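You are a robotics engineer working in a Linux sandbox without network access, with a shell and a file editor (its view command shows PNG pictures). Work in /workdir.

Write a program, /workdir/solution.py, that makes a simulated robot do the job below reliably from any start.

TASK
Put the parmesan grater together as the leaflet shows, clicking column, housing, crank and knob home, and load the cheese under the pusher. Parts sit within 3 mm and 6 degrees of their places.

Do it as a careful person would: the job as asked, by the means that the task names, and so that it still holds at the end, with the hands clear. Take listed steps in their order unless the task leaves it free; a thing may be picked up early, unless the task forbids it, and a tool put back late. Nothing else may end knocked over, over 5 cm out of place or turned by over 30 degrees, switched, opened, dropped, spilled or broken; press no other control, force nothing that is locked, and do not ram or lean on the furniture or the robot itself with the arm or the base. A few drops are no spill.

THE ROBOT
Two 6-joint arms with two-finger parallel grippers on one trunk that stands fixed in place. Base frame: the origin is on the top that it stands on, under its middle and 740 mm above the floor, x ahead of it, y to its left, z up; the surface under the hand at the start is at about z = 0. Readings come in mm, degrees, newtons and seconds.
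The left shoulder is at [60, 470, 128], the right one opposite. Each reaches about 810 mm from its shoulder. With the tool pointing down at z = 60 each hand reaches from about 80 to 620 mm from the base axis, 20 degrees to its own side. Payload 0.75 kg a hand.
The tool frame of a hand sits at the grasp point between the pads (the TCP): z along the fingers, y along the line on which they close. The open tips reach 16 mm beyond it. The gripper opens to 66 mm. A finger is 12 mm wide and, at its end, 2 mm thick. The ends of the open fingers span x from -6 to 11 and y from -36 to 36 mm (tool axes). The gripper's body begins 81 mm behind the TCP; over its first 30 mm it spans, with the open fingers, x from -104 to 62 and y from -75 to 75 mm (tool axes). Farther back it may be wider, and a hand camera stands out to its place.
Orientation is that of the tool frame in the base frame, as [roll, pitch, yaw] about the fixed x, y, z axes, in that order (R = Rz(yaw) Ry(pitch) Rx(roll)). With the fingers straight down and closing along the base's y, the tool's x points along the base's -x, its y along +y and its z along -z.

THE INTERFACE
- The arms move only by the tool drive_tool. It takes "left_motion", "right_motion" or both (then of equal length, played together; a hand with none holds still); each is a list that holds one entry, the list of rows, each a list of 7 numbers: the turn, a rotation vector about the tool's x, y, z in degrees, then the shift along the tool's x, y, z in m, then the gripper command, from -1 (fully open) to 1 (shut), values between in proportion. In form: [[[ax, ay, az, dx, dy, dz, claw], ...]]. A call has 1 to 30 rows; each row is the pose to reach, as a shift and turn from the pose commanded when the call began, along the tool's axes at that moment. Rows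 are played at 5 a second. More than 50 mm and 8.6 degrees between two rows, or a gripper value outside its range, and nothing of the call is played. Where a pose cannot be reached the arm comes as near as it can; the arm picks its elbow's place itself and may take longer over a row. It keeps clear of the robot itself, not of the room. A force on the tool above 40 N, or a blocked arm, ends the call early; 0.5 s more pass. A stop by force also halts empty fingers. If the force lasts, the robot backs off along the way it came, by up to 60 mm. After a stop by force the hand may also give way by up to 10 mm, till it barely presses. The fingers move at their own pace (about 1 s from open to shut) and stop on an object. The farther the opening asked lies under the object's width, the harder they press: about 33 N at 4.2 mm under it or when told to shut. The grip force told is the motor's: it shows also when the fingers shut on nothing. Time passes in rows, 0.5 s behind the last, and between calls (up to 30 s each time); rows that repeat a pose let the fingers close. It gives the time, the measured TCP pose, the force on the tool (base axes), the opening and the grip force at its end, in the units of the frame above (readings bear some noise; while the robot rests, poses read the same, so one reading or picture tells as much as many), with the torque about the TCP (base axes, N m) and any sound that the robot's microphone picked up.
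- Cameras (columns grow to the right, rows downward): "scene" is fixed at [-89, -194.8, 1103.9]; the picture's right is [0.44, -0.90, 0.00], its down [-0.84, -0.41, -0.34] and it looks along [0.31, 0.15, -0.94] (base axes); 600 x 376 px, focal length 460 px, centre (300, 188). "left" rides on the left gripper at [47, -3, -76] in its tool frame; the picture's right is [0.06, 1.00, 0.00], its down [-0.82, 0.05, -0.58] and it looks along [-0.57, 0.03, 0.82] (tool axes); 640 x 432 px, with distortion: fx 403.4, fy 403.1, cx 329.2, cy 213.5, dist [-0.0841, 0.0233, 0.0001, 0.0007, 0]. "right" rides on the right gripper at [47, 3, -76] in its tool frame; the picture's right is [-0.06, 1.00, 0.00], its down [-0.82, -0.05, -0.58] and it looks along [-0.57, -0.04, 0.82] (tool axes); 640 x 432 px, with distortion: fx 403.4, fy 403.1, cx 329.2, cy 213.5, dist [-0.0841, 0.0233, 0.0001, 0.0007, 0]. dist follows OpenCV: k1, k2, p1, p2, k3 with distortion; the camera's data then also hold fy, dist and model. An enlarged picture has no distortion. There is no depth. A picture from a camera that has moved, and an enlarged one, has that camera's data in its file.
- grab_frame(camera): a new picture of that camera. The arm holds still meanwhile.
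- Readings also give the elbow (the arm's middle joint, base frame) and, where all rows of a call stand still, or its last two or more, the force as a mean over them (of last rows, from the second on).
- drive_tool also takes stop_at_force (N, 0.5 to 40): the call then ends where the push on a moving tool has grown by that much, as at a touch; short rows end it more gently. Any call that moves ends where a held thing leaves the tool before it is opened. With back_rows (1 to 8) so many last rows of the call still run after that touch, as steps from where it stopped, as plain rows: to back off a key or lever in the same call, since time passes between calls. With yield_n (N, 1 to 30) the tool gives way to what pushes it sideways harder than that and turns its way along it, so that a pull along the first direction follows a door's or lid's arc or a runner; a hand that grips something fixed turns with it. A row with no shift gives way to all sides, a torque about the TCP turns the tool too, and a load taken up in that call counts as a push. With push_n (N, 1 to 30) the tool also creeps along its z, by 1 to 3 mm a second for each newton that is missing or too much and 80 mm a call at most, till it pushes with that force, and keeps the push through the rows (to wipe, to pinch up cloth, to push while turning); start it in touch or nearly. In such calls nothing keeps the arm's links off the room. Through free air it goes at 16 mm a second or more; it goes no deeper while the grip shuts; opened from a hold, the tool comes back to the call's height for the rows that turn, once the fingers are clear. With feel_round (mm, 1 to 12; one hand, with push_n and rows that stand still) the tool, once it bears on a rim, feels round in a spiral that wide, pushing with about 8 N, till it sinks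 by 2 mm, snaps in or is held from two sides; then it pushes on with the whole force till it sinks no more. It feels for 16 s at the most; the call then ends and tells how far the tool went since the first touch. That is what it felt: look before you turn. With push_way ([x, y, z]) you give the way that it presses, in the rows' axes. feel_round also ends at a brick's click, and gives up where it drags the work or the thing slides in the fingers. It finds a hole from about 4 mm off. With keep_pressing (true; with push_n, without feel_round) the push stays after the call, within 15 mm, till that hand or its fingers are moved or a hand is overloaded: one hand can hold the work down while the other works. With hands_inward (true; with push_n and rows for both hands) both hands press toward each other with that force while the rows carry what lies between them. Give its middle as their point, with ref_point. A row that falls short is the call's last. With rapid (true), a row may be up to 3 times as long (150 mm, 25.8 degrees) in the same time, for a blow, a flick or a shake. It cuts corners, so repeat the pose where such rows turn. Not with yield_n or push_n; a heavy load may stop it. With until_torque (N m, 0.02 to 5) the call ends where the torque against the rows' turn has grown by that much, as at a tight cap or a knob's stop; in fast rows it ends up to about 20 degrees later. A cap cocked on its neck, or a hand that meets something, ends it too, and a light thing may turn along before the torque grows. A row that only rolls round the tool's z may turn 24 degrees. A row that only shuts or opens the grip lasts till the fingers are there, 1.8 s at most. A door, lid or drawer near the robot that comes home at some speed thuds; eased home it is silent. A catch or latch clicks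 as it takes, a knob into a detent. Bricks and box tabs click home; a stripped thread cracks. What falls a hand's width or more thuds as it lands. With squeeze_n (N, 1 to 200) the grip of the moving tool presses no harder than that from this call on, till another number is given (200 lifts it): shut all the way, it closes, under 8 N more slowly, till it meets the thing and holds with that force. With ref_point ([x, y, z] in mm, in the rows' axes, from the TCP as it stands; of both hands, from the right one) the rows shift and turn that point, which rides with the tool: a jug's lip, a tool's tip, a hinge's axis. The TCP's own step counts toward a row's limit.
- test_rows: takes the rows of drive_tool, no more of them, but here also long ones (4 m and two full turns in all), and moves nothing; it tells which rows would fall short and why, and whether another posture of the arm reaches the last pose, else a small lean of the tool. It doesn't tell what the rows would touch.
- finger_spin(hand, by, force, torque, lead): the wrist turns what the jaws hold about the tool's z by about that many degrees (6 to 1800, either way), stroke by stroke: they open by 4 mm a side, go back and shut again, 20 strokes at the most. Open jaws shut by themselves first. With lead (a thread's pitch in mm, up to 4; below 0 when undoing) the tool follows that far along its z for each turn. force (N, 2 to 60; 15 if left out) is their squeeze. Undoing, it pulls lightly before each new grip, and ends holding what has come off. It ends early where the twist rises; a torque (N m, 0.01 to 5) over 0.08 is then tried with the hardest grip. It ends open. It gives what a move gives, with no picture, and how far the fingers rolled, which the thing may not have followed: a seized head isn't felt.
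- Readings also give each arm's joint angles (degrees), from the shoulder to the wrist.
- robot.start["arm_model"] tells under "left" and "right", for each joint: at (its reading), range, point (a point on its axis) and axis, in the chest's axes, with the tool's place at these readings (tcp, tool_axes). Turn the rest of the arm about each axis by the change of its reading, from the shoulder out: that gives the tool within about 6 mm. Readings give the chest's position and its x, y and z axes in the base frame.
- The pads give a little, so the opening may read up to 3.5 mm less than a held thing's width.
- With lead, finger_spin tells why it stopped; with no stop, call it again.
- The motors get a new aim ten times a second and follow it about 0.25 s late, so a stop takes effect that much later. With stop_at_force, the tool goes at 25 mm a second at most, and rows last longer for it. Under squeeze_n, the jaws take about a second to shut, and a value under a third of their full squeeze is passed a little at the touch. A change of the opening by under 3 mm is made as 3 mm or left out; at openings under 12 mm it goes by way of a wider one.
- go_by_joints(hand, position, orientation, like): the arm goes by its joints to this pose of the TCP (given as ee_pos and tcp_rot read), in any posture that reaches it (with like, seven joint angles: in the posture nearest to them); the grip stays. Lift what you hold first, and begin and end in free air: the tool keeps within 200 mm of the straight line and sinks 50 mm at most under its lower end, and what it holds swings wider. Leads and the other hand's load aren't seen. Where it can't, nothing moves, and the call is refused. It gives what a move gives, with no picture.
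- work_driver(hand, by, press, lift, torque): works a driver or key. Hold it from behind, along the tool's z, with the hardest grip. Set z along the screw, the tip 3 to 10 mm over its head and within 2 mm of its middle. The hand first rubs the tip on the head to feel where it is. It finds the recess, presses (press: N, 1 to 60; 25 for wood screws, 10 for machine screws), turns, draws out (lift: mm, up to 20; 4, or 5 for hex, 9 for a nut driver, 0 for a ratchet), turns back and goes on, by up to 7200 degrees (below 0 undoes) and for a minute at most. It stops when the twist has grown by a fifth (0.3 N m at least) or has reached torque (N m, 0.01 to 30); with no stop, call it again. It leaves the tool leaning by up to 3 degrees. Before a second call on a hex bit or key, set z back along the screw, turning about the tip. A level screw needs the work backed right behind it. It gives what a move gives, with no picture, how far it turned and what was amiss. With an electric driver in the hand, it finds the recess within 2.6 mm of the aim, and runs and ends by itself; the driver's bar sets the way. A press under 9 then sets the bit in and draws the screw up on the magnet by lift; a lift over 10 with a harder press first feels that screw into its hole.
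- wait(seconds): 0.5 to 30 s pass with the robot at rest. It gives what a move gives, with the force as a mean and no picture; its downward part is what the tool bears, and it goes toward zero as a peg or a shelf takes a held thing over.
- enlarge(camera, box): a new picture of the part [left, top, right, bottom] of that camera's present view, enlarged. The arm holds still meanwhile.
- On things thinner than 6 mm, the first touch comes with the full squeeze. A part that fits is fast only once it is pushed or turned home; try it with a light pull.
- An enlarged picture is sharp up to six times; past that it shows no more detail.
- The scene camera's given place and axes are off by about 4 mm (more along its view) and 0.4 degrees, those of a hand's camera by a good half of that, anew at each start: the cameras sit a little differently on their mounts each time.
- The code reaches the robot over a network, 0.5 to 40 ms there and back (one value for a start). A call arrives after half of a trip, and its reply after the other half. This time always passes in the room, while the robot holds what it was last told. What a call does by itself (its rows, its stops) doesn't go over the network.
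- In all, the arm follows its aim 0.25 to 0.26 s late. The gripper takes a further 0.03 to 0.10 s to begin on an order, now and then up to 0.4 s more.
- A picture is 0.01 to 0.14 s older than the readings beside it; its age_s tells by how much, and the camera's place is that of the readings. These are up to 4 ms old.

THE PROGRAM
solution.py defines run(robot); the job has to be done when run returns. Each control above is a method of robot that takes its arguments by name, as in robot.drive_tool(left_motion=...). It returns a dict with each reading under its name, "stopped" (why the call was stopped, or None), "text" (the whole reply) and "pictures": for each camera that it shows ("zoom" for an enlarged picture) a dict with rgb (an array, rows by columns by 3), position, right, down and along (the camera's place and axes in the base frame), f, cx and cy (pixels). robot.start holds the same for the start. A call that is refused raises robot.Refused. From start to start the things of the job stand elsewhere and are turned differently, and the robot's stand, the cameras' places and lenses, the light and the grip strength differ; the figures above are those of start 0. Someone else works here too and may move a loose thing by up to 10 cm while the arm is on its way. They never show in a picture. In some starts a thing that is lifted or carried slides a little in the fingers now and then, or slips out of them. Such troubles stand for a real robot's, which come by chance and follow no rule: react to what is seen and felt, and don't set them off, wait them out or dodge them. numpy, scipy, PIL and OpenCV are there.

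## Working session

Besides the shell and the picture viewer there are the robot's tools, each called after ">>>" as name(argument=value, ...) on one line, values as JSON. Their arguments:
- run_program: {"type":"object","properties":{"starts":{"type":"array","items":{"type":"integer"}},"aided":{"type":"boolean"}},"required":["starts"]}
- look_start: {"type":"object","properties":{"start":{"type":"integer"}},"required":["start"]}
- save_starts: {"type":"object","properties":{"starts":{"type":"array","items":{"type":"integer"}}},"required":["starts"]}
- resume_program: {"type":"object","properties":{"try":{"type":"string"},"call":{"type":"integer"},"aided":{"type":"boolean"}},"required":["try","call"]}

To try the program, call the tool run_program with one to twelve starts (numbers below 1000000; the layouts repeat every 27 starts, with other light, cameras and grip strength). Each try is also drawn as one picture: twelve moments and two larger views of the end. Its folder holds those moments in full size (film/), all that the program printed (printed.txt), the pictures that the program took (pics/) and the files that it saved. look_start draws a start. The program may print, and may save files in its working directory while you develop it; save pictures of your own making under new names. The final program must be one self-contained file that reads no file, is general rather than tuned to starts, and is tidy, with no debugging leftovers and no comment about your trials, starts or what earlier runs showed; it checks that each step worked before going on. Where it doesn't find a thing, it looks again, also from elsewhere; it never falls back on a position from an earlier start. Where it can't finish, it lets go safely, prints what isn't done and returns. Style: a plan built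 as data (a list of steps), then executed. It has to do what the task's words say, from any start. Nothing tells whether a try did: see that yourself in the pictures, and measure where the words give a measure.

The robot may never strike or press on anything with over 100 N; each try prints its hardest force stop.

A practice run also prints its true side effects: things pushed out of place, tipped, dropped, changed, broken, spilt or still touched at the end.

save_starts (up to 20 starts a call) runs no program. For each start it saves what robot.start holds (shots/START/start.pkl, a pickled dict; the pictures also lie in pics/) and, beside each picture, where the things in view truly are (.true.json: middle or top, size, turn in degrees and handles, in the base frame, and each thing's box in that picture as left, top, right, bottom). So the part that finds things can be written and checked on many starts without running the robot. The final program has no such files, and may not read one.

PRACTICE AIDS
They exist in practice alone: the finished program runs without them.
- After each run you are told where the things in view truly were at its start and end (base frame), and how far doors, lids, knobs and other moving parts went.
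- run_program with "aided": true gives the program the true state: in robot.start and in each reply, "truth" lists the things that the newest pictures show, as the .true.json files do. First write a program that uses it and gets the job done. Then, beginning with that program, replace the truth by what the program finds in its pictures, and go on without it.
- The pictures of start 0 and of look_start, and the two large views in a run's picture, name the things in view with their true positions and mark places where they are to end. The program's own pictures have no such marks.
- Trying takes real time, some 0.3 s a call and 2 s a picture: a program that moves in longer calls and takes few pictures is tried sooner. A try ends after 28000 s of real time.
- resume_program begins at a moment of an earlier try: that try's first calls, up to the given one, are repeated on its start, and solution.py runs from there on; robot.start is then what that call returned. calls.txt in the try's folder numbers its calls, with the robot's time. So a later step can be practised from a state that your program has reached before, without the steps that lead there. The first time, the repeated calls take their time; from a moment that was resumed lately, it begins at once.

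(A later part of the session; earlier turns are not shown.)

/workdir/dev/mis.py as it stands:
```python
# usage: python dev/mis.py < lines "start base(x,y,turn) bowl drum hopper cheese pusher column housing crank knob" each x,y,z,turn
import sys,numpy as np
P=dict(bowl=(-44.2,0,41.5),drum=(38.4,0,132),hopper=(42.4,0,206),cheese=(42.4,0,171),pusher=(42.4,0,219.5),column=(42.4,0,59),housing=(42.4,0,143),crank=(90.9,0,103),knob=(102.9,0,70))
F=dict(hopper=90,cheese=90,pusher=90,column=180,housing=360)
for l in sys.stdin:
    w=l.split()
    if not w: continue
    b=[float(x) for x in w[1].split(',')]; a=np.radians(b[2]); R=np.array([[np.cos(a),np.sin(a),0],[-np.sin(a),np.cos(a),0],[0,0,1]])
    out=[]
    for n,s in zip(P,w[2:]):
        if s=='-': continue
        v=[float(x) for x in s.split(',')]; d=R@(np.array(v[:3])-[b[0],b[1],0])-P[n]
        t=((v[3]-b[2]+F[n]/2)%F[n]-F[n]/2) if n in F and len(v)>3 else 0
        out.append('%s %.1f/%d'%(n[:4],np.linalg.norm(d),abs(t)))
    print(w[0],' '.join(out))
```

View /workdir/runs/029_start138/film.png

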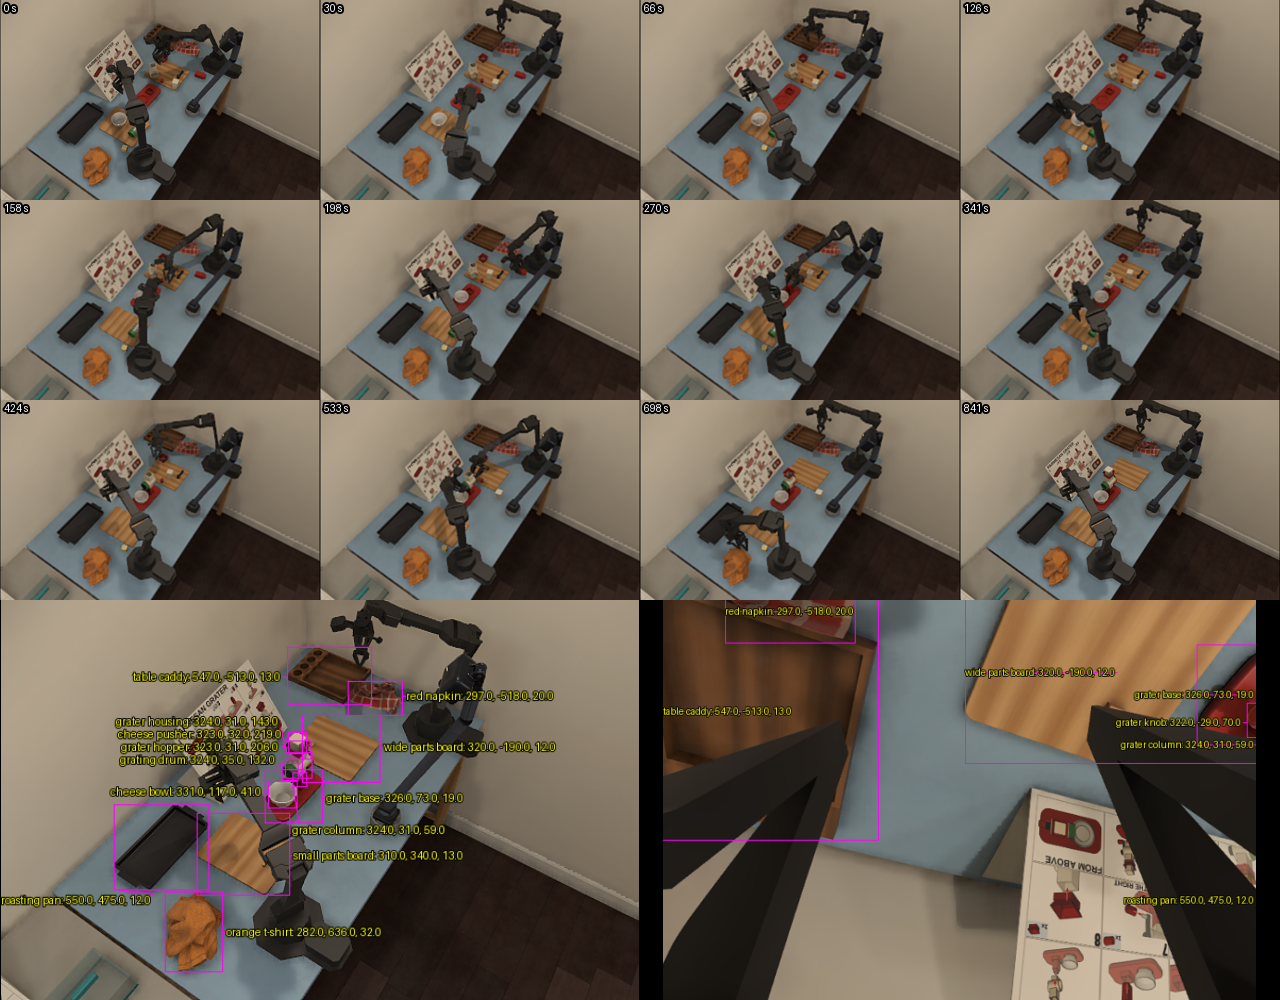

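View /workdir/pics/m.png

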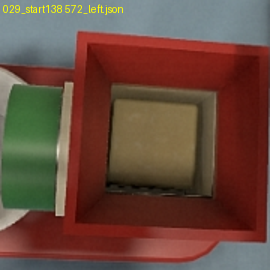

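```bash
cd /workdir; python dev/mis.py <<'EOF'
135 342,-36,-86 338,8,41 344,-74,132 344,-78,206,-87 344,-77,171,-90 342,-79,220,-87 344,-78,59,94 344,-78,143,-87 347,-126,103 348,-138,70
136 267,-22,-93 270,20,41 265,-60,132 264,-65,206,177 266,-66,171,-3 264,-65,220,87 265,-64,59,87 265,-64,143,-93 262,-112,103 261,-124,70
137 325,-13,-90 326,32,41 325,-51,132 325,-55,206,91 327,-54,171,180 326,-54,219,90 325,-55,59,91 325,-55,143,-90 327,-103,103 328,-115,70
138 326,73,-93 331,117,41 324,35,132 323,31,206,86 - 323,32,219,-93 324,31,59,87 324,31,143,-94 322,-17,103 322,-29,70
139 328,62,-91 329,104,41 327,24,132 326,20,206,-2 326,20,171,-2 325,20,220,-92 327,20,59,-92 327,20,143,-92 325,-28,103 323,-41,70
140 296,-27,-75 283,14,41 305,-64,132 307,-68,206,105 306,-67,171,18 307,-68,220,105 307,-68,59,104 307,-68,143,-75 320,-114,103 326,-126,70
141 318,-15,-87 317,29,41 320,-53,132 320,-58,206,3 319,-59,171,-87 319,-58,220,-87 320,-57,59,93 320,-57,143,-87 323,-105,103 323,-118,70
142 273,-39,-86 270,5,41 275,-77,132 276,-81,206,94 274,-82,171,-175 276,-81,219,-85 276,-81,59,95 276,-81,143,-86 280,-129,103 282,-141,70
143 348,-14,-100 357,31,41 341,-52,132 340,-56,206,80 341,-57,171,171 342,-55,220,80 340,-56,59,-100 340,-56,143,-100 332,-103,103 330,-115,70
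EOF
for r in runs/029_*; do echo $r $(grep -ci click $r/calls.txt); done
```

```text
135 bowl 1.0/0 drum 0.7/0 hopp 1.0/1 chee 1.6/4 push 3.1/1 colu 1.0/0 hous 1.0/1 cran 1.5/0 knob 1.3/0
136 bowl 2.3/0 drum 0.3/0 hopp 1.0/0 chee 2.1/0 push 1.1/0 colu 0.4/0 hous 0.4/0 cran 0.8/0 knob 1.0/0
137 bowl 1.4/0 drum 0.4/0 hopp 0.4/1 chee 2.4/0 push 1.8/0 colu 0.4/1 hous 0.4/0 cran 2.2/0 knob 3.1/0
138 bowl 2.7/0 drum 0.3/0 hopp 0.9/1 push 1.6/0 colu 0.4/0 hous 0.4/1 cran 1.1/0 knob 1.6/0
139 bowl 2.3/0 drum 0.5/0 hopp 1.3/1 chee 1.3/1 push 2.3/1 colu 0.5/1 hous 0.5/1 cran 1.7/0 knob 3.2/0
140 bowl 2.4/0 drum 0.9/0 hopp 0.1/0 chee 1.4/3 push 0.5/0 colu 0.1/1 hous 0.1/0 cran 0.9/0 knob 3.4/0
141 bowl 1.4/0 drum 0.3/0 hopp 0.7/0 chee 2.1/0 push 1.5/0 colu 0.4/0 hous 0.4/0 cran 0.8/0 knob 0.5/0
142 bowl 0.5/0 drum 0.7/0 hopp 0.3/0 chee 2.1/1 push 0.6/1 colu 0.3/1 hous 0.3/0 cran 0.9/0 knob 1.9/0
143 bowl 2.0/0 drum 0.4/0 hopp 0.7/0 chee 1.3/1 push 1.6/0 colu 0.7/0 hous 0.7/0 cran 0.6/0 knob 0.4/0
runs/029_start135 0
runs/029_start136 0
runs/029_start137 0
runs/029_start138 0
runs/029_start139 0
runs/029_start140 0
runs/029_start141 0
runs/029_start142 0
runs/029_start143 0
```

```bash
cd /workdir; sed -n 290,620p src/j_work.py
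```

```text
                raise Mishap(f"there is no way to take hold of the {step.part}")
        raise Mishap(f"the {step.part} does not come to lie as it should")

    def post_watcher(self, step):
        """Brings the other hand's camera to where it sees the part go in from the side."""
        watcher, mouth = OTHER[self.hand], apply(self.place(step), (step.depth + step.drop) * Z)
        own = (self.where(self.hand) @ self.belief.mean[self.hand, "mount"])[:3, 3] - mouth
        try:
            self.go_to_view(watcher, [mouth], (220, 320), (20, 50), lambda camera, q: norm(
                np.cross(unit(own), unit(camera[:3, 3] - mouth))))
        except Mishap:
            return None
        return watcher

    def watch(self, step, watcher):
        """Measures a held part against the grater."""
        self.belief.doubt("base", spread([0.4, 0.4, 0], [0, 0, 0.15]))
        seen = self.track_grater(self.check_grip(self.hand))
        if watcher:
            entrance = apply(self.place(step), (step.depth + step.drop + 20) * Z)
            view = self.snap(watcher, entrance, 80)
            seen += self.track_grater(view)
            self.track(view, step.part)
        if seen < 0:
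            raise Mishap(f"the {step.mate} is not where it was")

    def brace(self, hand):
        """Takes hold of the drum's collar and holds the drum home."""
        room, hold = self.room(hand), NO_HOLD
        for grasp in grasps("drum"):
            option = room.best_hold("drum", self.where("drum"), grasp, hold.cost - grasp.cost,
                                    way_out=0 * Z)
            hold = cheapest([hold, option._replace(cost=option.cost + grasp.cost)])
        if not hold.hand:
            raise Mishap("there is no way to hold the drum")
        self.grip("drum", hold)
        tip = inverse(self.where(hand)) @ self.where("drum")
        out = self.misfit(STEPS["drum"])[1]
        if out > 1.2 and "crank" not in self.fitted():
            self.feed(hand, self.where("drum") @ shift(0, 0, -out - 1) @ inverse(tip), tip, 3)
            self.belief.put("drum", inverse(self.where("base")) @ self.where(hand) @ tip,
                            spread(0.5, 0.5), "base")
        self.belief.doubt("drum", spread(0.6, 0.5))
        if "crank" in self.fitted():
            self.belief.doubt("crank", spread(0.6, [0.5, 0.5, 2]), np.eye(4))

    def clicked(self):
        return self.clicks > self.clicks_before

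    def insert(self, step):
        """Lines the held part up with its place and takes it home; tells whether that worked."""
        name, hand, other = step.part, self.hand, OTHER[self.hand]
        twin = inverse(self.where(name)) @ twin_nearest(name, self.where(name), self.place(step))
        brace = other if step.braced else None

        def at(height):
            tip = self.belief.mean[name] @ twin
            return self.place(step) @ shift(0, 0, step.drop + height) @ inverse(tip), tip

        if self.started(step):
            if brace:
                self.brace(brace)
        else:
            watcher = self.post_watcher(step)
            self.watch(step, watcher)
            if brace:
                self.brace(brace)
                watcher = None
                self.watch(step, watcher)
            self.settle(hand, *at(step.depth + 15), spread([2, 2, 4], 1.5))
            self.watch(step, watcher)
            for height in (11, 7):
                if self.miss(hand, *at(step.depth + height))[2] < -1:
                    self.nudge(hand, *at(step.depth + height), spread([3, 3, 1], 1.5))
            self.watch(step, None)
            self.settle(hand, *at(step.depth + 3.5), IN_LINE)
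        try:
            short = self.feed(hand, *at(3.5), 9, brace, pace=5 if step.depth > 50 else 3.5)
            if short < 3 and not self.clicked():
                self.feed(hand, *at(-10 if step.push == CLICK else -2.5 if step.push else 0),
                          step.push, brace)
        except Mishap:
            short = math.inf
        if step.push or short >= 3:
            self.relax(*self.engaged)
        LOG("inserted", name, np.array(self.misfit(step)), short, self.clicked())  # DEV
        (out, tip), clear = at(step.depth + 12), at(step.depth + step.lead)[0]
        if step.drop and short < 3:
            self.check_grip(hand)
            if self.started(step):
                return True
        elif self.clicked() if step.push == CLICK else short < 3:
            return True
        if self.stances[hand].opening < 1.5:
            raise Mishap(f"the {name} has slipped from the fingers")
        if self.feed(hand, out, tip @ spin(180 * X), 6, pace=6) > 10:
            return True
        self.slide(hand, clear)
        if brace:
            self.let_go(brace)
        self.check_grip(hand)
        return False

    def bring(self, step):
        """Carries the held part to just before its place."""
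        name, hand = step.part, self.hand
        grasp = Grasp(inverse(self.belief.mean[name]), self.stances[hand].opening, 0)
        hold = self.fitting_hold(step, grasp, self.rooms(name, lifted=True)[hand])
        LOG("fit", name, hold.cost, "pad", apply(grasp[0], PAD), "z", grasp[0][:3, 2], "y", grasp[0][:3, 1])  # DEV
        if not hold.hand:
            raise Mishap(f"the {name} cannot be fitted as it is held")
        before = shift((step.depth + step.lead) * self.place(step)[:3, 2]) @ hold.tool
        self.travel(hand, self.room(hand).joints(before))

    def fit(self, step):
        """Puts the held part into its place and lets go."""
        name, hand = step.part, self.hand
        for _ in range(3):
            if not self.started(step):
                self.bring(step)
            if self.insert(step):
                break
        else:
            raise Mishap(f"the {name} does not go in")
        if step.braced:
            self.let_go(OTHER[hand])
            self.belief.doubt("drum", spread(0.7, 0.7))
        if name == "knob":
            self.plumb_crank()
        self.attach(name, shift(-step.drop * Z) @ self.where(name))
        self.let_go(hand)
        if step.braced:
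            self.belief.doubt("crank", spread(0.7, [1, 1, 4]), np.eye(4))

    def attach(self, name, where):
        self.belief.put(name, inverse(self.where("base")) @ where, spread(1.5, 2), "base")

    def plumb_crank(self):
        """Swings the crank by its knob until it hangs straight down."""
        axle = self.where("base") @ PLACES["crank"]
        down, aside, _ = (inverse(axle) @ self.where("knob"))[:3, 3]
        swing = axle @ spin(-math.degrees(math.atan2(aside, down)) * Z) @ inverse(axle)
        LOG("plumb", aside)  # DEV
        self.settle(self.hand, swing @ self.where(self.hand), ON_PADS, spread(0.8, 1.5), tries=3)
        self.attach("crank", swing @ self.where("crank"))

    def sits(self, step):
        aside, height, angle = self.misfit(step)
        LOG("sits", step.part, aside, height, angle)  # DEV
        return aside < 3.5 and abs(height) < 3 and angle < 5.5

    def seen_seated(self, step):
        """Looks whether a part that has been let go sits in its place."""
        name, hand, seen, self.views = step.part, self.hand, False, []
        for look in range(4):
            if look < 2:
                view = self.snap(OTHER[hand], self.middle(name), 90) if look else self.snap(hand)
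            else:
                self.park(OTHER[hand])
                view = self.look_round(hand, self.middle(name), (25, 60))
            self.track_grater(view, but=name)
            seen |= bool(self.track(view, name))
            if look and seen and self.sits(step):
                return True
        return False

    def seen_loaded(self):
        """Looks that the cheese has not stuck in the hopper, and that it lies down the chute."""
        place, vote, self.views = self.where("base") @ PLACES["cheese"], 0.0, []
        hand = self.nearer_hand(place[:3, 3], None)
        view = self.look_round(hand, self.middle("hopper"), (17, 30))
        self.track_grater(view)
        LOG("vote funnel", funnel_cover(self.belief, view))  # DEV
        if funnel_cover(self.belief, view) > 0.1:
            self.track_grater(self.look_round(hand, self.middle("hopper"), (55, 85)))
            self.belief = wedged_cheese(self.belief, self.views)
            return False
        for _ in range(3):
            view = self.look_round(hand, apply(place, 31 * Z), (70, 90))
            self.track_grater(view)
            vote += cheese_vote(self.belief, view)
            LOG("vote cheese", vote)  # DEV
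            if abs(vote) > 0.5:
                break
        if vote > 0:
            self.attach("cheese", place)
        LOG("vote hopper", evidence(self.belief, self.views, "hopper"))  # DEV
        if evidence(self.belief, self.views, "hopper") < 0.25 or not self.sits(STEPS["hopper"]):
            self.done.discard("hopper")
        return vote > 0

    def verify(self, step):
        good = self.seen_loaded() if step.part == "cheese" else self.seen_seated(step)
        if not good and not (step.push == CLICK and self.clicked()):
            self.belief.put(step.part, self.where(step.part), spread(3, 3))
            raise Mishap(f"the {step.part} does not sit in its place")
        self.done.add(step.part)

    def clear_hands(self, step=None):
        """Puts back what a hand still holds, and takes both hands out of the way."""
        for hand in sorted(self.engaged, key=lambda hand: bool(self.held(hand))):
            name = self.held(hand)
            if name:
                self.relax(hand)
            own = step is not None and name == step.part
            if name and self.stances[hand].opening < 1.5:
                lowest = apply(self.where(name), SHAPES[name].corners)[:, 2].min()
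                over = own and self.misfit(step)[0] < 10 and (self.place(step)[2, 2] > 0.9
                                                              or self.started(step))
                fallen = self.place(step) if over else shift(0, 0, 6 - lowest) @ self.where(name)
                self.belief.put(name, fallen, spread(3, 3))
            elif name and not (own and self.started(step)):
                self.put_down(hand, self.taken_at[hand])
                continue
            self.let_go(hand)
        for hand in SIDE:
            self.park(hand)

    def assemble(self, step, again):
        """One attempt at a step."""
        if again:
            self.check_grater()
            if step.part == "cheese" and self.seen_loaded():
                return
        if self.belief.holder.get(step.part) != "base":
            if not (step.push == CLICK and self.clicked() and self.started(step)):
                self.clicks_before = self.clicks
                self.fetch(step)
            if self.held(self.hand):
                self.fit(step)
            else:
                self.attach(step.part, self.where(step.part))
        self.verify(step)

    def persist(self, step=None):
        """Surveys the table or carries out a step, trying again after a mishap."""
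        self.clicks_before, self.tried = self.clicks, []
        for attempt in range(ATTEMPTS):
            try:
                if step or attempt:
                    self.clear_hands(step)
                if self.reading["time"] > TIME_LIMIT:
                    break
                self.assemble(step, attempt > 0) if step else self.survey()
                return True
            except (Mishap, self.robot.Refused, np.linalg.LinAlgError) as mishap:
                LOG("MISHAP", mishap, _tb.extract_tb(mishap.__traceback__)[-1].name, ">".join(f.name for f in _tb.extract_tb(mishap.__traceback__)[1:] if f.name[0] != "_"))  # DEV
                print(f"{step.part if step else 'survey'}: {mishap}")
        return False

    def withdraw(self, step):
        for _ in range(3):
            try:
                return self.clear_hands(step)
            except Mishap as mishap:
                print(f"withdrawing: {mishap}")


LEFT_FIRST, RIGHT_FIRST = ("left", "right"), ("right", "left")
PLAN = [
    Step("bowl", LEFT_FIRST, "base", depth=6),
    Step("column", RIGHT_FIRST, "base", depth=20, push=CLICK),
    Step("housing", RIGHT_FIRST, "column", depth=16, push=CLICK),
    Step("drum", ("left",), "housing", depth=64, lead=40, push=3),
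    Step("crank", ("right",), "drum", depth=13, lead=50, push=CLICK, braced=True),
    Step("knob", ("right",), "crank", depth=18, lead=45, push=CLICK, braced=True),
    Step("hopper", RIGHT_FIRST, "housing", depth=12),
    Step("cheese", LEFT_FIRST, "housing", depth=8, lead=38, push=0, drop=41, squeeze=5),
    Step("pusher", RIGHT_FIRST, "housing", depth=24, lead=35, push=0, drop=1.5),
]
STEPS = {step.part: step for step in PLAN}


def run(robot):
    fitter, step = Fitter(robot), None
    going = RESUME(fitter) or fitter.persist()
    for _ in range(2 * len(PLAN)):
        pending = [step for step in PLAN if step.part not in fitter.done]
        if not pending or not going:
            break
        step = pending[0]
        SAVE(fitter, step)  # DEV
        going = fitter.persist(step)
    fitter.withdraw(step)
    left = [step.part for step in PLAN if step.part not in fitter.done]
    print("Not done: " + ", ".join(left) if left else "The grater is put together and loaded.")
```

```bash
cd /workdir; cat src/c_parts.py; ls runs/029_start140 runs/029_start140/film
```

```text
# ----------------------------------------------------------------------------------------------
# The things. Each part goes into its place along its own -z, its origin first.
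# ----------------------------------------------------------------------------------------------
AXIS_HEIGHT, CRANK_ARM = 48.0, 62.0
RING_X, SOCKET_X, PLATE_TOP = -44.2, 42.4, 18.0
BARREL = shift(0, 0, AXIS_HEIGHT) @ spin(90 * Y)
SHAPES = {
    "base": Shape(
        slab(115, 60, 31, 1, PLATE_TOP, 3, steps=4),
        loft(circles((36.5, 18), (36.5, 23), (34, 23), (34, 18)), shift(RING_X, 0, 0), tube=True),
        loft([oblong(21, 25, 18), oblong(21, 25, 38.2), oblong(17, 21, 38.2), oblong(17, 21, 18)],
             shift(SOCKET_X, 0, 0), tube=True)),
    "bowl": Shape(loft(circles((31, 0), (32.5, 8), (44, 26), (48, 46), (47.5, 47), (45.5, 47),
                               (41.3, 27), (27, 4.7), sides=48), soft=(1, 2, 3, 4, 6))),
    "column": Shape(loft([oblong(15, 19, 0), oblong(15, 19, 66), oblong(11, 14, 66),
                          oblong(11, 14, 80), oblong(9, 12, 82)])),
    "housing": Shape(
        loft([oblong(12.5, 15.5, 17), oblong(12.5, 15.5, 0), oblong(16, 19, 0), oblong(16, 19, 27)],
             soft=(3,)),
        loft(circles((29, -34), (29, 34), (8.5, 34), (8.5, 30), (26, 30), (26, -34)), BARREL,
             soft=(4,), tube=True),
        loft(squares((20.5, 67), (20.5, 118), (17.5, 118), (17.5, 67)), soft=(0, 3), tube=True)),
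    "drum": Shape(loft(circles((5.8, 0), (7.8, 2.5), (7.8, 20), (22.4, 20), (24, 22), (24, 82.4),
                               (26.7, 82.4), (26.7, 104), (21.3, 104), (21.3, 44)), soft=(9,))),
    "crank": Shape(
        loft(circles((8.7, 15), (8.7, 0), (13, 0), (13, 18), (11.8, 20), sides=32)),
        loft(circles((9, 0), (9, 8.8), (5, 8.8), (5, 25), (3.5, 27), sides=24),
             shift(CRANK_ARM, 0, 0)),
        block(9, 58, -7.5, 7.5, 0, 8.3), spacing=1.0),
    "knob": Shape(loft(circles((6.5, 18), (6.5, 0), (11.5, 0), (11.3, 18), (12.2, 23.6), (11.5, 30),
                               (8, 33), sides=32), soft=(3, 4, 5)), spacing=1.0),
    "hopper": Shape(loft(squares((24.5, 0), (24.5, 16), (21.3, 16), (30, 32), (26.5, 32),
                                 (17.6, 16), (17.6, 12), (22, 12), (22, 0)), tube=True)),
    "cheese": Shape(loft(squares((15.25, 0.25), (15.25, 30.75))), spacing=1.0),
    "pusher": Shape(loft(squares((16.5, 0), (16.5, 53))),
                    slab(21, 21, 4.5, 52.3, 66, 3.8, steps=4)),
    "wide board": Shape(slab(110, 135, 14, 0, 12, 1.5), block(-50, -32, 63, 89, 12, 24),
                        spacing=3.0),
    "small board": Shape(slab(100, 135, 14, 0, 12, 1.5), spacing=3.0),
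    "leaflet": Shape(loft([oblong(210, 161, -1), oblong(210, 161, 1)],
                          shift(0, -3, 132.5) @ spin(55 * X)), spacing=3.0),
}
COLOURS = {"base": "red", "bowl": "pale", "column": "red", "housing": "pale", "drum": "steel",
           "crank": "glossy black", "knob": "red", "hopper": "red", "cheese": "dull yellow",
           "pusher": "pale", "wide board": "wood", "small board": "wood", "leaflet": "pale"}
LANDMARKS = ("base", "wide board", "small board", "leaflet")

# Where the leaflet puts each part, in the base's frame.
HOUSING = shift(SOCKET_X, 0, 84)
PLACES = {
    "base": np.eye(4), "bowl": shift(RING_X, 0, PLATE_TOP), "column": shift(SOCKET_X, 0, PLATE_TOP),
    "housing": HOUSING, "drum": HOUSING @ BARREL @ shift(0, 0, 48) @ spin(180 * Y),
    "crank": HOUSING @ BARREL @ shift(0, 0, 35), "knob": HOUSING @ BARREL @ shift(CRANK_ARM, 0, 44),
    "hopper": HOUSING @ shift(0, 0, 106), "cheese": HOUSING @ shift(0, 0, 71.5),
    "pusher": HOUSING @ shift(0, 0, 102.5)}

# The turns that leave a part as it is.
ROUND = 24
FOLDS = {"base": 1, "bowl": ROUND, "column": 2, "housing": 1, "drum": ROUND, "crank": 1,
         "knob": ROUND, "hopper": 4, "cheese": 4, "pusher": 4}
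TWINS = {name: [spin(360 * k / folds * Z) for k in range(folds)] for name, folds in FOLDS.items()}
TWINS["cheese"] = [shift(0, 0, 15.5) @ pose(matrix) @ shift(0, 0, -15.5)
                   for matrix in Rotation.create_group("O").as_matrix()]


def twin_nearest(name, where, reference):
    """Of the poses that are the same for this part, the one turned most like the reference."""
    if FOLDS[name] == ROUND:
        return frame(where[:3, 2], reference[:3, 1], where[:3, 3])
    return min((where @ twin for twin in TWINS[name]), key=lambda t: gap(t, reference)[1])


# Where a part can be pinched: the point between the pads, the line they close on, the width.
PINCHES = {
    "bowl": [((45.0, 0, 37), side * unit([1, 0, -0.2]), 3) for side in (1, -1)],
    "column": [((0, 0, z), line, width) for z in (55, 42) for line, width in ((X, 30), (Y, 38))],
    "housing": [((0, 0, z), side * line, width) for side in (1, -1) for z, line, width in
                ((101, X, 41), (101, Y, 41), (48, Y, 58), (9, X, 32), (9, Y, 38))],
    "drum": [((0, 0, 95), Y, 53), ((0, 0, 60), Y, 48), ((0, 0, 36), Y, 48)],
    "crank": [((0, 0, z), side * about_z(a) @ Y, 26) for side in (1, -1)
              for a, z in ((-40, 14.5), (0, 14.5), (40, 14.5), (90, 19.2))]
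    + [((30, 0, z), side * line, width) for side in (1, -1)
       for z, line, width in ((8, Y, 15), (1.5, Y, 15), (4.2, Z, 8.3))],
    "knob": [((0, 0, 24), Y, 24), ((0, 0, 12), Y, 23)]
    + [((0, 0, 16.5), side * Z, 33) for side in (1, -1)],
    "hopper": [((0, 0, 29), Y, 60), ((0, 0, 8), Y, 49)]
    + [((25.5, 0, 27.5), side * unit([1, 0, -0.55]), 3) for side in (1, -1)],
    "cheese": [((x, 0, z), Y, 31) for x, z in ((0, 28.5), (0, 33), (9, 31), (-9, 31))],
    "pusher": [((0, 0, 58), Y, 42), ((0, 0, 20), Y, 33)],
}
# How far short of its axis a slim part may also be pinched from the side, to clear the table.
SHALLOW = {"crank": 4.0, "knob": 4.5}
# A part's own directions that may point up when it is put down.
RESTS = {"bowl": [Z], "column": [Z, X, Y], "housing": [Z, X, -X, Y, -Y], "drum": [X],
         "crank": [Z] + [unit([0, y, z]) for z in (0, -1, 1.2) for y in (1, -1)],
         "knob": [Z, X], "hopper": [Z, unit([1, 0, 0.17])], "cheese": [Z], "pusher": [Z, X]}

# The middle of the pads, in the tool frame.
PAD = np.array([2.0, 0.0, 7.0])
# A finger, section by section in the tool frame: z, x from, x to, and y from, y to beyond the pad.
FINGER = np.array([(-73, -22, 22, 5, 28), (-46, -27, 27, 5, 28), (-30, -20, 20, 4, 22),
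                   (16, -3, 8, 0, 2)], float)
# The gripper's rail, motor, bracket, camera and wrist: x from, x to, y from, y to, z from, z to.
GRIPPER_BODY = np.array([(-19, 21, -75, 75, -97, -73), (-39, 10, -22, 22, -131, -97),
                         (-117, -39, -24, 24, -137, -95), (21, 64, -16, 16, -110, -68),
                         (-40, 40, -40, 40, -200, -131)], float)


@lru_cache(maxsize=None)
def gripper_shape(opening):
    """The gripper, a little oversize, to tell what it hides."""
    fingers = [loft([oblong((x1 - x0) / 2 + 1, (y1 - y0) / 2 + 1, z + np.sign(z))
                     + [(x0 + x1) / 2, side * (opening + y0 + y1) / 2, 0]
                     for z, x0, x1, y0, y1 in FINGER]) for side in (1, -1)]
    return Shape(*fingers, *(block(*box) for box in GRIPPER_BODY), spacing=10.0)
runs/029_start140:
calls.txt
film
film.png
pics
printed.txt
solution.py

runs/029_start140/film:
00_0s.png
01_32s.png
02_68s.png
03_132s.png
04_169s.png
05_213s.png
06_284s.png
07_357s.png
08_445s.png
09_560s.png
10_739s.png
11_878s.png
```

```bash
cd /workdir; grep -n "def track_grater" -A32 src/*.py | cut -d- -f3-; grep -n "def check_grip" -A30 src/*.py | cut -d- -f3-;  grep -n "def settle" -A24 src/*.py | cut -d- -f3-; grep -n "def nudge" -A40 src/*.py | cut -d- -f3-; grep -n "def let_go" -A30 src/*.py | cut -d- -f3-; grep -n "def relax" -A24 src/*.py | cut -d- -f3-; cat dev/resume.txt; cat dev/build.sh
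```

```text
src/i_looks.py:300:    def track_grater(self, view, but=None):
        """Follows the base and what is on it; below 0 if the view mostly speaks against them."""
        names = [name for name in ["base", *self.fitted()] if name not in (but, "cheese")]
        names.sort(key=lambda name: -self.belief.sight(view, name, 100).share * SHAPES[name].radius)
        results = [self.track(view, name) for name in names]
        return results.count(True) - results.count(False)

    def check_grater(self):
        """Makes sure that the base is where it was, and finds it anew if it is not."""
        self.views = []
        for _ in range(3):
            view = self.look("left", [self.middle("base")], (300, 380), (45, 80),
                             lambda camera, q: RANDOM.uniform())
            if self.track_grater(view) > 0:
                break
        else:
            if self.find("base", self.views, around(self.middle("base"), 180),
                         self.where("base")) <= LIKELY:
                raise Mishap("the base is not to be seen")
        self.views = []
        self.park("left")
src/j_work.py:69:    def check_grip(self, hand):
        """Measures how the held part sits in the fingers, and returns the view taken for it."""
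        name, view = self.held(hand), self.snap(hand)
        pads, results = inverse(self.belief.mean[name]) @ ON_PADS, []
        for slip in SLIPS:
            trial = self.belief.copy()
            trial.doubt(name, slip, pads)
            seen, trial = tracked_in(trial, view, name)
            if seen:
                results.append((trial.support(view, name)[0] - 0.05 * len(results), trial))
        if not results or self.stances[hand].opening < 1.5:
            raise Mishap(f"the {name} is not to be seen in the fingers")
        self.belief = max(results, key=lambda result: result[0])[1]
        GRIP(self, view, name, pads, results)  # DEV
        return view

    def let_go(self, hand):
        """Opens the fingers, without leaving them spread against anything, and draws them back."""
        name = self.engaged[hand]
        if self.held(hand):
            self.belief.put(name, self.where(name), spread(2, 3))
        if self.jaws[hand] == 0:
            self.relax(hand)
            self.set_jaws(hand, self.stances[hand].opening + GAPES[name] + 0.5)
            if name == "cheese" or self.stances[hand].opening < self.jaws[hand] - 2:
                LOG("narrow", name, self.stances[hand].opening, self.jaws[hand])  # DEV
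                self.set_jaws(hand, max(self.stances[hand].opening - 3.5, 8))
        del self.engaged[hand]
        self.slide(hand, self.where(hand) @ shift(0, 0, -STANDOFF))

    def put_down(self, hand, tool):
src/h_arms.py:266:    def settle(self, hand, goal, tip, slack, tries=6):
        """Steps to a near goal until a frame riding on the tool is within the slack of it."""
        for _ in range(tries):
            if np.all(np.abs(self.miss(hand, goal, tip)) < slack):
                break
            self.nudge(hand, goal, tip, slack)
        if np.any(np.abs(self.miss(hand, goal, tip)) > slack + 4):
            raise Mishap(f"the {hand} hand does not get where it should")

    def feed(self, hand, goal, tip, limit, brace=None, pace=3.5):
        """Feeds the tool to a goal along -z of a frame riding on it, and returns how far it ends
        short. Held up, it pushes ever harder, up to a limit (N); a bracing hand pushes back."""
        axis, clicks, force, backing = (goal @ tip)[:3, 2], self.clicks, 0.0, 8.0
        short = -self.miss(hand, goal, tip)[2]
        braced = self.where(brace or hand)[:3, 3]  # DEV
        for _ in range(70):
            if short < 1 or force > limit or self.clicks > clicks:
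                break
            q, length = self.stances[hand].q, min(pace, short + 0.5)
            step = self.joint_step(hand, shift((short - length) * axis) @ goal, tip, IN_LINE, 0.06)
            point = apply(tool_pose(hand, q), tip[:3, 3])
            rows = {hand: self.stride(hand, step, 2, yielding(hand, q, -force * axis, point))}
            if brace:
                against = yielding(brace, self.stances[brace].q, (force + backing) * axis,
                                   self.where(brace)[:3, 3])
src/h_arms.py:260:    def nudge(self, hand, goal, tip, slack):
        """Takes one step to a near goal."""
        q, step = self.stances[hand].q, self.joint_step(hand, goal, tip, slack, 0.5)
        self.drive({hand: self.stride(hand, step, 2 + int(joint_travel(q, q + step) / 18))})
        self.learn_lag(hand, q + step, step)

    def settle(self, hand, goal, tip, slack, tries=6):
        """Steps to a near goal until a frame riding on the tool is within the slack of it."""
        for _ in range(tries):
            if np.all(np.abs(self.miss(hand, goal, tip)) < slack):
                break
            self.nudge(hand, goal, tip, slack)
        if np.any(np.abs(self.miss(hand, goal, tip)) > slack + 4):
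            raise Mishap(f"the {hand} hand does not get where it should")

    def feed(self, hand, goal, tip, limit, brace=None, pace=3.5):
        """Feeds the tool to a goal along -z of a frame riding on it, and returns how far it ends
        short. Held up, it pushes ever harder, up to a limit (N); a bracing hand pushes back."""
        axis, clicks, force, backing = (goal @ tip)[:3, 2], self.clicks, 0.0, 8.0
        short = -self.miss(hand, goal, tip)[2]
        braced = self.where(brace or hand)[:3, 3]  # DEV
        for _ in range(70):
            if short < 1 or force > limit or self.clicks > clicks:
                break
            q, length = self.stances[hand].q, min(pace, short + 0.5)
            step = self.joint_step(hand, shift((short - length) * axis) @ goal, tip, IN_LINE, 0.06)
            point = apply(tool_pose(hand, q), tip[:3, 3])
            rows = {hand: self.stride(hand, step, 2, yielding(hand, q, -force * axis, point))}
            if brace:
                against = yielding(brace, self.stances[brace].q, (force + backing) * axis,
                                   self.where(brace)[:3, 3])
                rows[brace] = self.stride(brace, np.zeros(6), 2, against)
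            dwell = 2 if force or brace else 0
            self.drive({side: qs + qs[-1:] * dwell for side, qs in rows.items()})
            before, short = short, -self.miss(hand, goal, tip)[2]
            LOG("feed", hand, short, "F", force, self.miss(hand, goal, tip)[[0, 1, 3, 4]], np.array(self.reading.get(hand + "_mean force", [])), *((axis @ (self.where(brace)[:3, 3] - braced), backing, np.array(self.reading.get(brace + "_mean force", []))) if brace else ()))  # DEV
            efforts = np.array([self.reading.get(side + "_mean force", 0 * Z) for side in rows])
            if np.linalg.norm(efforts, axis=1).max() > 35:
                break
            backing = np.clip(backing + np.clip(0.7 * axis @ efforts.sum(0), -3, 6), 4, 30)
            if before - short < 0.35 * length:
src/j_work.py:85:    def let_go(self, hand):
        """Opens the fingers, without leaving them spread against anything, and draws them back."""
        name = self.engaged[hand]
        if self.held(hand):
            self.belief.put(name, self.where(name), spread(2, 3))
        if self.jaws[hand] == 0:
            self.relax(hand)
            self.set_jaws(hand, self.stances[hand].opening + GAPES[name] + 0.5)
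            if name == "cheese" or self.stances[hand].opening < self.jaws[hand] - 2:
                LOG("narrow", name, self.stances[hand].opening, self.jaws[hand])  # DEV
                self.set_jaws(hand, max(self.stances[hand].opening - 3.5, 8))
        del self.engaged[hand]
        self.slide(hand, self.where(hand) @ shift(0, 0, -STANDOFF))

    def put_down(self, hand, tool):
        """Lowers the held part to a pose of the tool, or until it rests, and lets go of it."""
        above, tip = shift(25 * Z) @ tool, pose(tool[:3, :3].T, PAD)
        if gap(self.where(hand), above)[0] > 50 or gap(self.where(hand), above)[1] > 10:
            self.travel(hand, self.room(hand).joints(shift(FAR * Z) @ tool))
        self.slide(hand, above)
        self.feed(hand, shift(-2.5 * Z) @ tool, tip, 3, pace=4.5)
        self.let_go(hand)

    def free_spots(self, name, room):
        """Level spots with space round them for a part, the nearest first."""
        rim = circles((0.75 * SHAPES[name].radius + 6, 0), sides=12)[0]
        cells, spots = room.cells[room.cells[:, 2] < 150], []
        for spot in SPOTS[within(SPOTS, np.array([[130, -500], [500, 420]]))]:
            levels = room.floor(spot + rim)
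            space = np.linalg.norm((cells - spot)[:, :2], axis=1).min() - SHAPES[name].radius
            if np.ptp(levels) == 0 and space > 20:
src/h_arms.py:310:    def relax(self, *hands):
        """Takes the strain out of arms where they are."""
        rows = {}
        for hand in hands:
            self.push[hand] = np.zeros(6)
            eased = self.command(hand, self.stances[hand].q, 0)
            rows[hand] = np.linspace(self.aim[hand], eased, 5)[1:]
        self.drive(rows)

    def set_jaws(self, hand, opening, squeeze=200):
        self.jaws[hand] = min(opening, OPEN)
        self.drive({hand: [self.aim[hand]] * (3 if squeeze > 10 else 10)}, squeeze_n=squeeze)
024_start130 +crank
#!/bin/bash
# usage: dev/build.sh final|dev
cd /workdir
if [ "$1" = final ]; then
  cat src/*.py | grep -v '# DEV$' | sed 's/RESUME(fitter) or //' > solution.py
else
  cat src/*.py dev/trace.py > solution.py
fi
python -m py_compile solution.py && wc -l solution.py
```

```bash
cd /workdir; sed -n 1,3p runs/029_start140/calls.txt; wc -l runs/029_start140/calls.txt; ls runs/029_start140/pics | grep png | sort -n | tr '\n' ' '; cat dev/sheet.py
```

```text
1 0.8 s go_by_joints
2 2.9 s drive_tool
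3 3.9 s go_by_joints
552 runs/029_start140/calls.txt
000_left.png 000_right.png 000_scene.png 006_left.png 008_left.png 010_left.png 014_left.png 016_left.png 019_left.png 021_left.png 023_left.png 026_left.png 028_left.png 032_right.png 034_right.png 037_right.png 039_right.png 042_right.png 044_right.png 046_right.png 049_right.png 051_right.png 054_right.png 056_right.png 058_right.png 064_left.png 066_left.png 070_left.png 072_left.png 074_left.png 078_left.png 082_left.png 083_zoom.png 085_left.png 086_zoom.png 089_left.png 103_left.png 104_zoom.png 109_right.png 111_right.png 116_right.png 119_right.png 121_right.png 124_right.png 129_right.png 130_zoom.png 132_right.png 133_zoom.png 137_right.png 164_right.png 165_zoom.png 169_right.png 172_right.png 174_right.png 176_right.png 178_right.png 181_right.png 185_right.png 186_zoom.png 188_right.png 189_zoom.png 192_right.png 212_right.png 213_zoom.png 218_left.png 220_left.png 223_left.png 225_left.png 227_left.png 230_left.png 233_left.png 234_zoom.png 237_left.png 238_zoom.png 242_left.png 265_left.png 266_zoom.png 270_right.png 272_right.png 277_right.png 279_right.png 281_right.png 284_right.png 289_right.png 290_zoom.png 292_left.png 295_left.png 298_left.png 300_right.png 302_right.png 305_right.png 332_right.png 333_zoom.png 337_right.png 339_right.png 343_right.png 345_right.png 347_right.png 350_right.png 354_right.png 355_zoom.png 359_left.png 363_left.png 366_left.png 368_right.png 371_right.png 374_right.png 397_right.png 398_zoom.png 403_right.png 405_right.png 407_right.png 409_right.png 411_right.png 414_right.png 419_right.png 420_zoom.png 422_right.png 423_zoom.png 426_right.png 439_right.png 440_zoom.png 444_left.png 447_left.png 450_left.png 453_left.png 456_left.png 468_left.png 471_right.png 473_right.png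 476_left.png 478_left.png 485_left.png 487_left.png 489_left.png 492_left.png 495_left.png 496_zoom.png 498_left.png 499_zoom.png 502_left.png 509_left.png 517_right.png 519_right.png 522_right.png 524_right.png 526_right.png 528_right.png 530_right.png 534_right.png 548_right.png 550_right.png 553_right.png 556_right.png 559_right.png 562_right.png 567_right.png 568_zoom.png 570_right.png 571_zoom.png 574_right.png 589_right.png 594_right.png 595_zoom.png # sheet.py cols width run:from-to ...
import sys,glob,os
from PIL import Image,ImageDraw
cols,w=int(sys.argv[1]),int(sys.argv[2]); h=w*432//640; ims=[]
for a in sys.argv[3:]:
    r,rg=a.split(':'); rs=[(int(x.split('-')[0]),int(x.split('-')[-1])) for x in rg.split(',')]
    for f in sorted(glob.glob(f'/workdir/runs/{r}/pics/*.png'),key=lambda f:int(os.path.basename(f).split('_')[0])):
        if any(lo<=int(os.path.basename(f).split('_')[0])<=hi for lo,hi in rs):
            im=Image.open(f).convert('RGB').resize((w,h)); ImageDraw.Draw(im).text((3,3),r[-3:]+' '+os.path.basename(f),fill='yellow'); ims.append(im)
m=Image.new('RGB',(w*cols,h*((len(ims)+cols-1)//cols)))
for i,im in enumerate(ims): m.paste(im,(w*(i%cols),h*(i//cols)))
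m.save('/workdir/pics/m.png'); print(len(ims))
```

```bash
cd /workdir; cmp solution.py /tmp/final_029.py && echo same; rm -f pics/m.png; python dev/sheet.py 3 480 029_start140:368-398,419-420
```

```text
same
7
```

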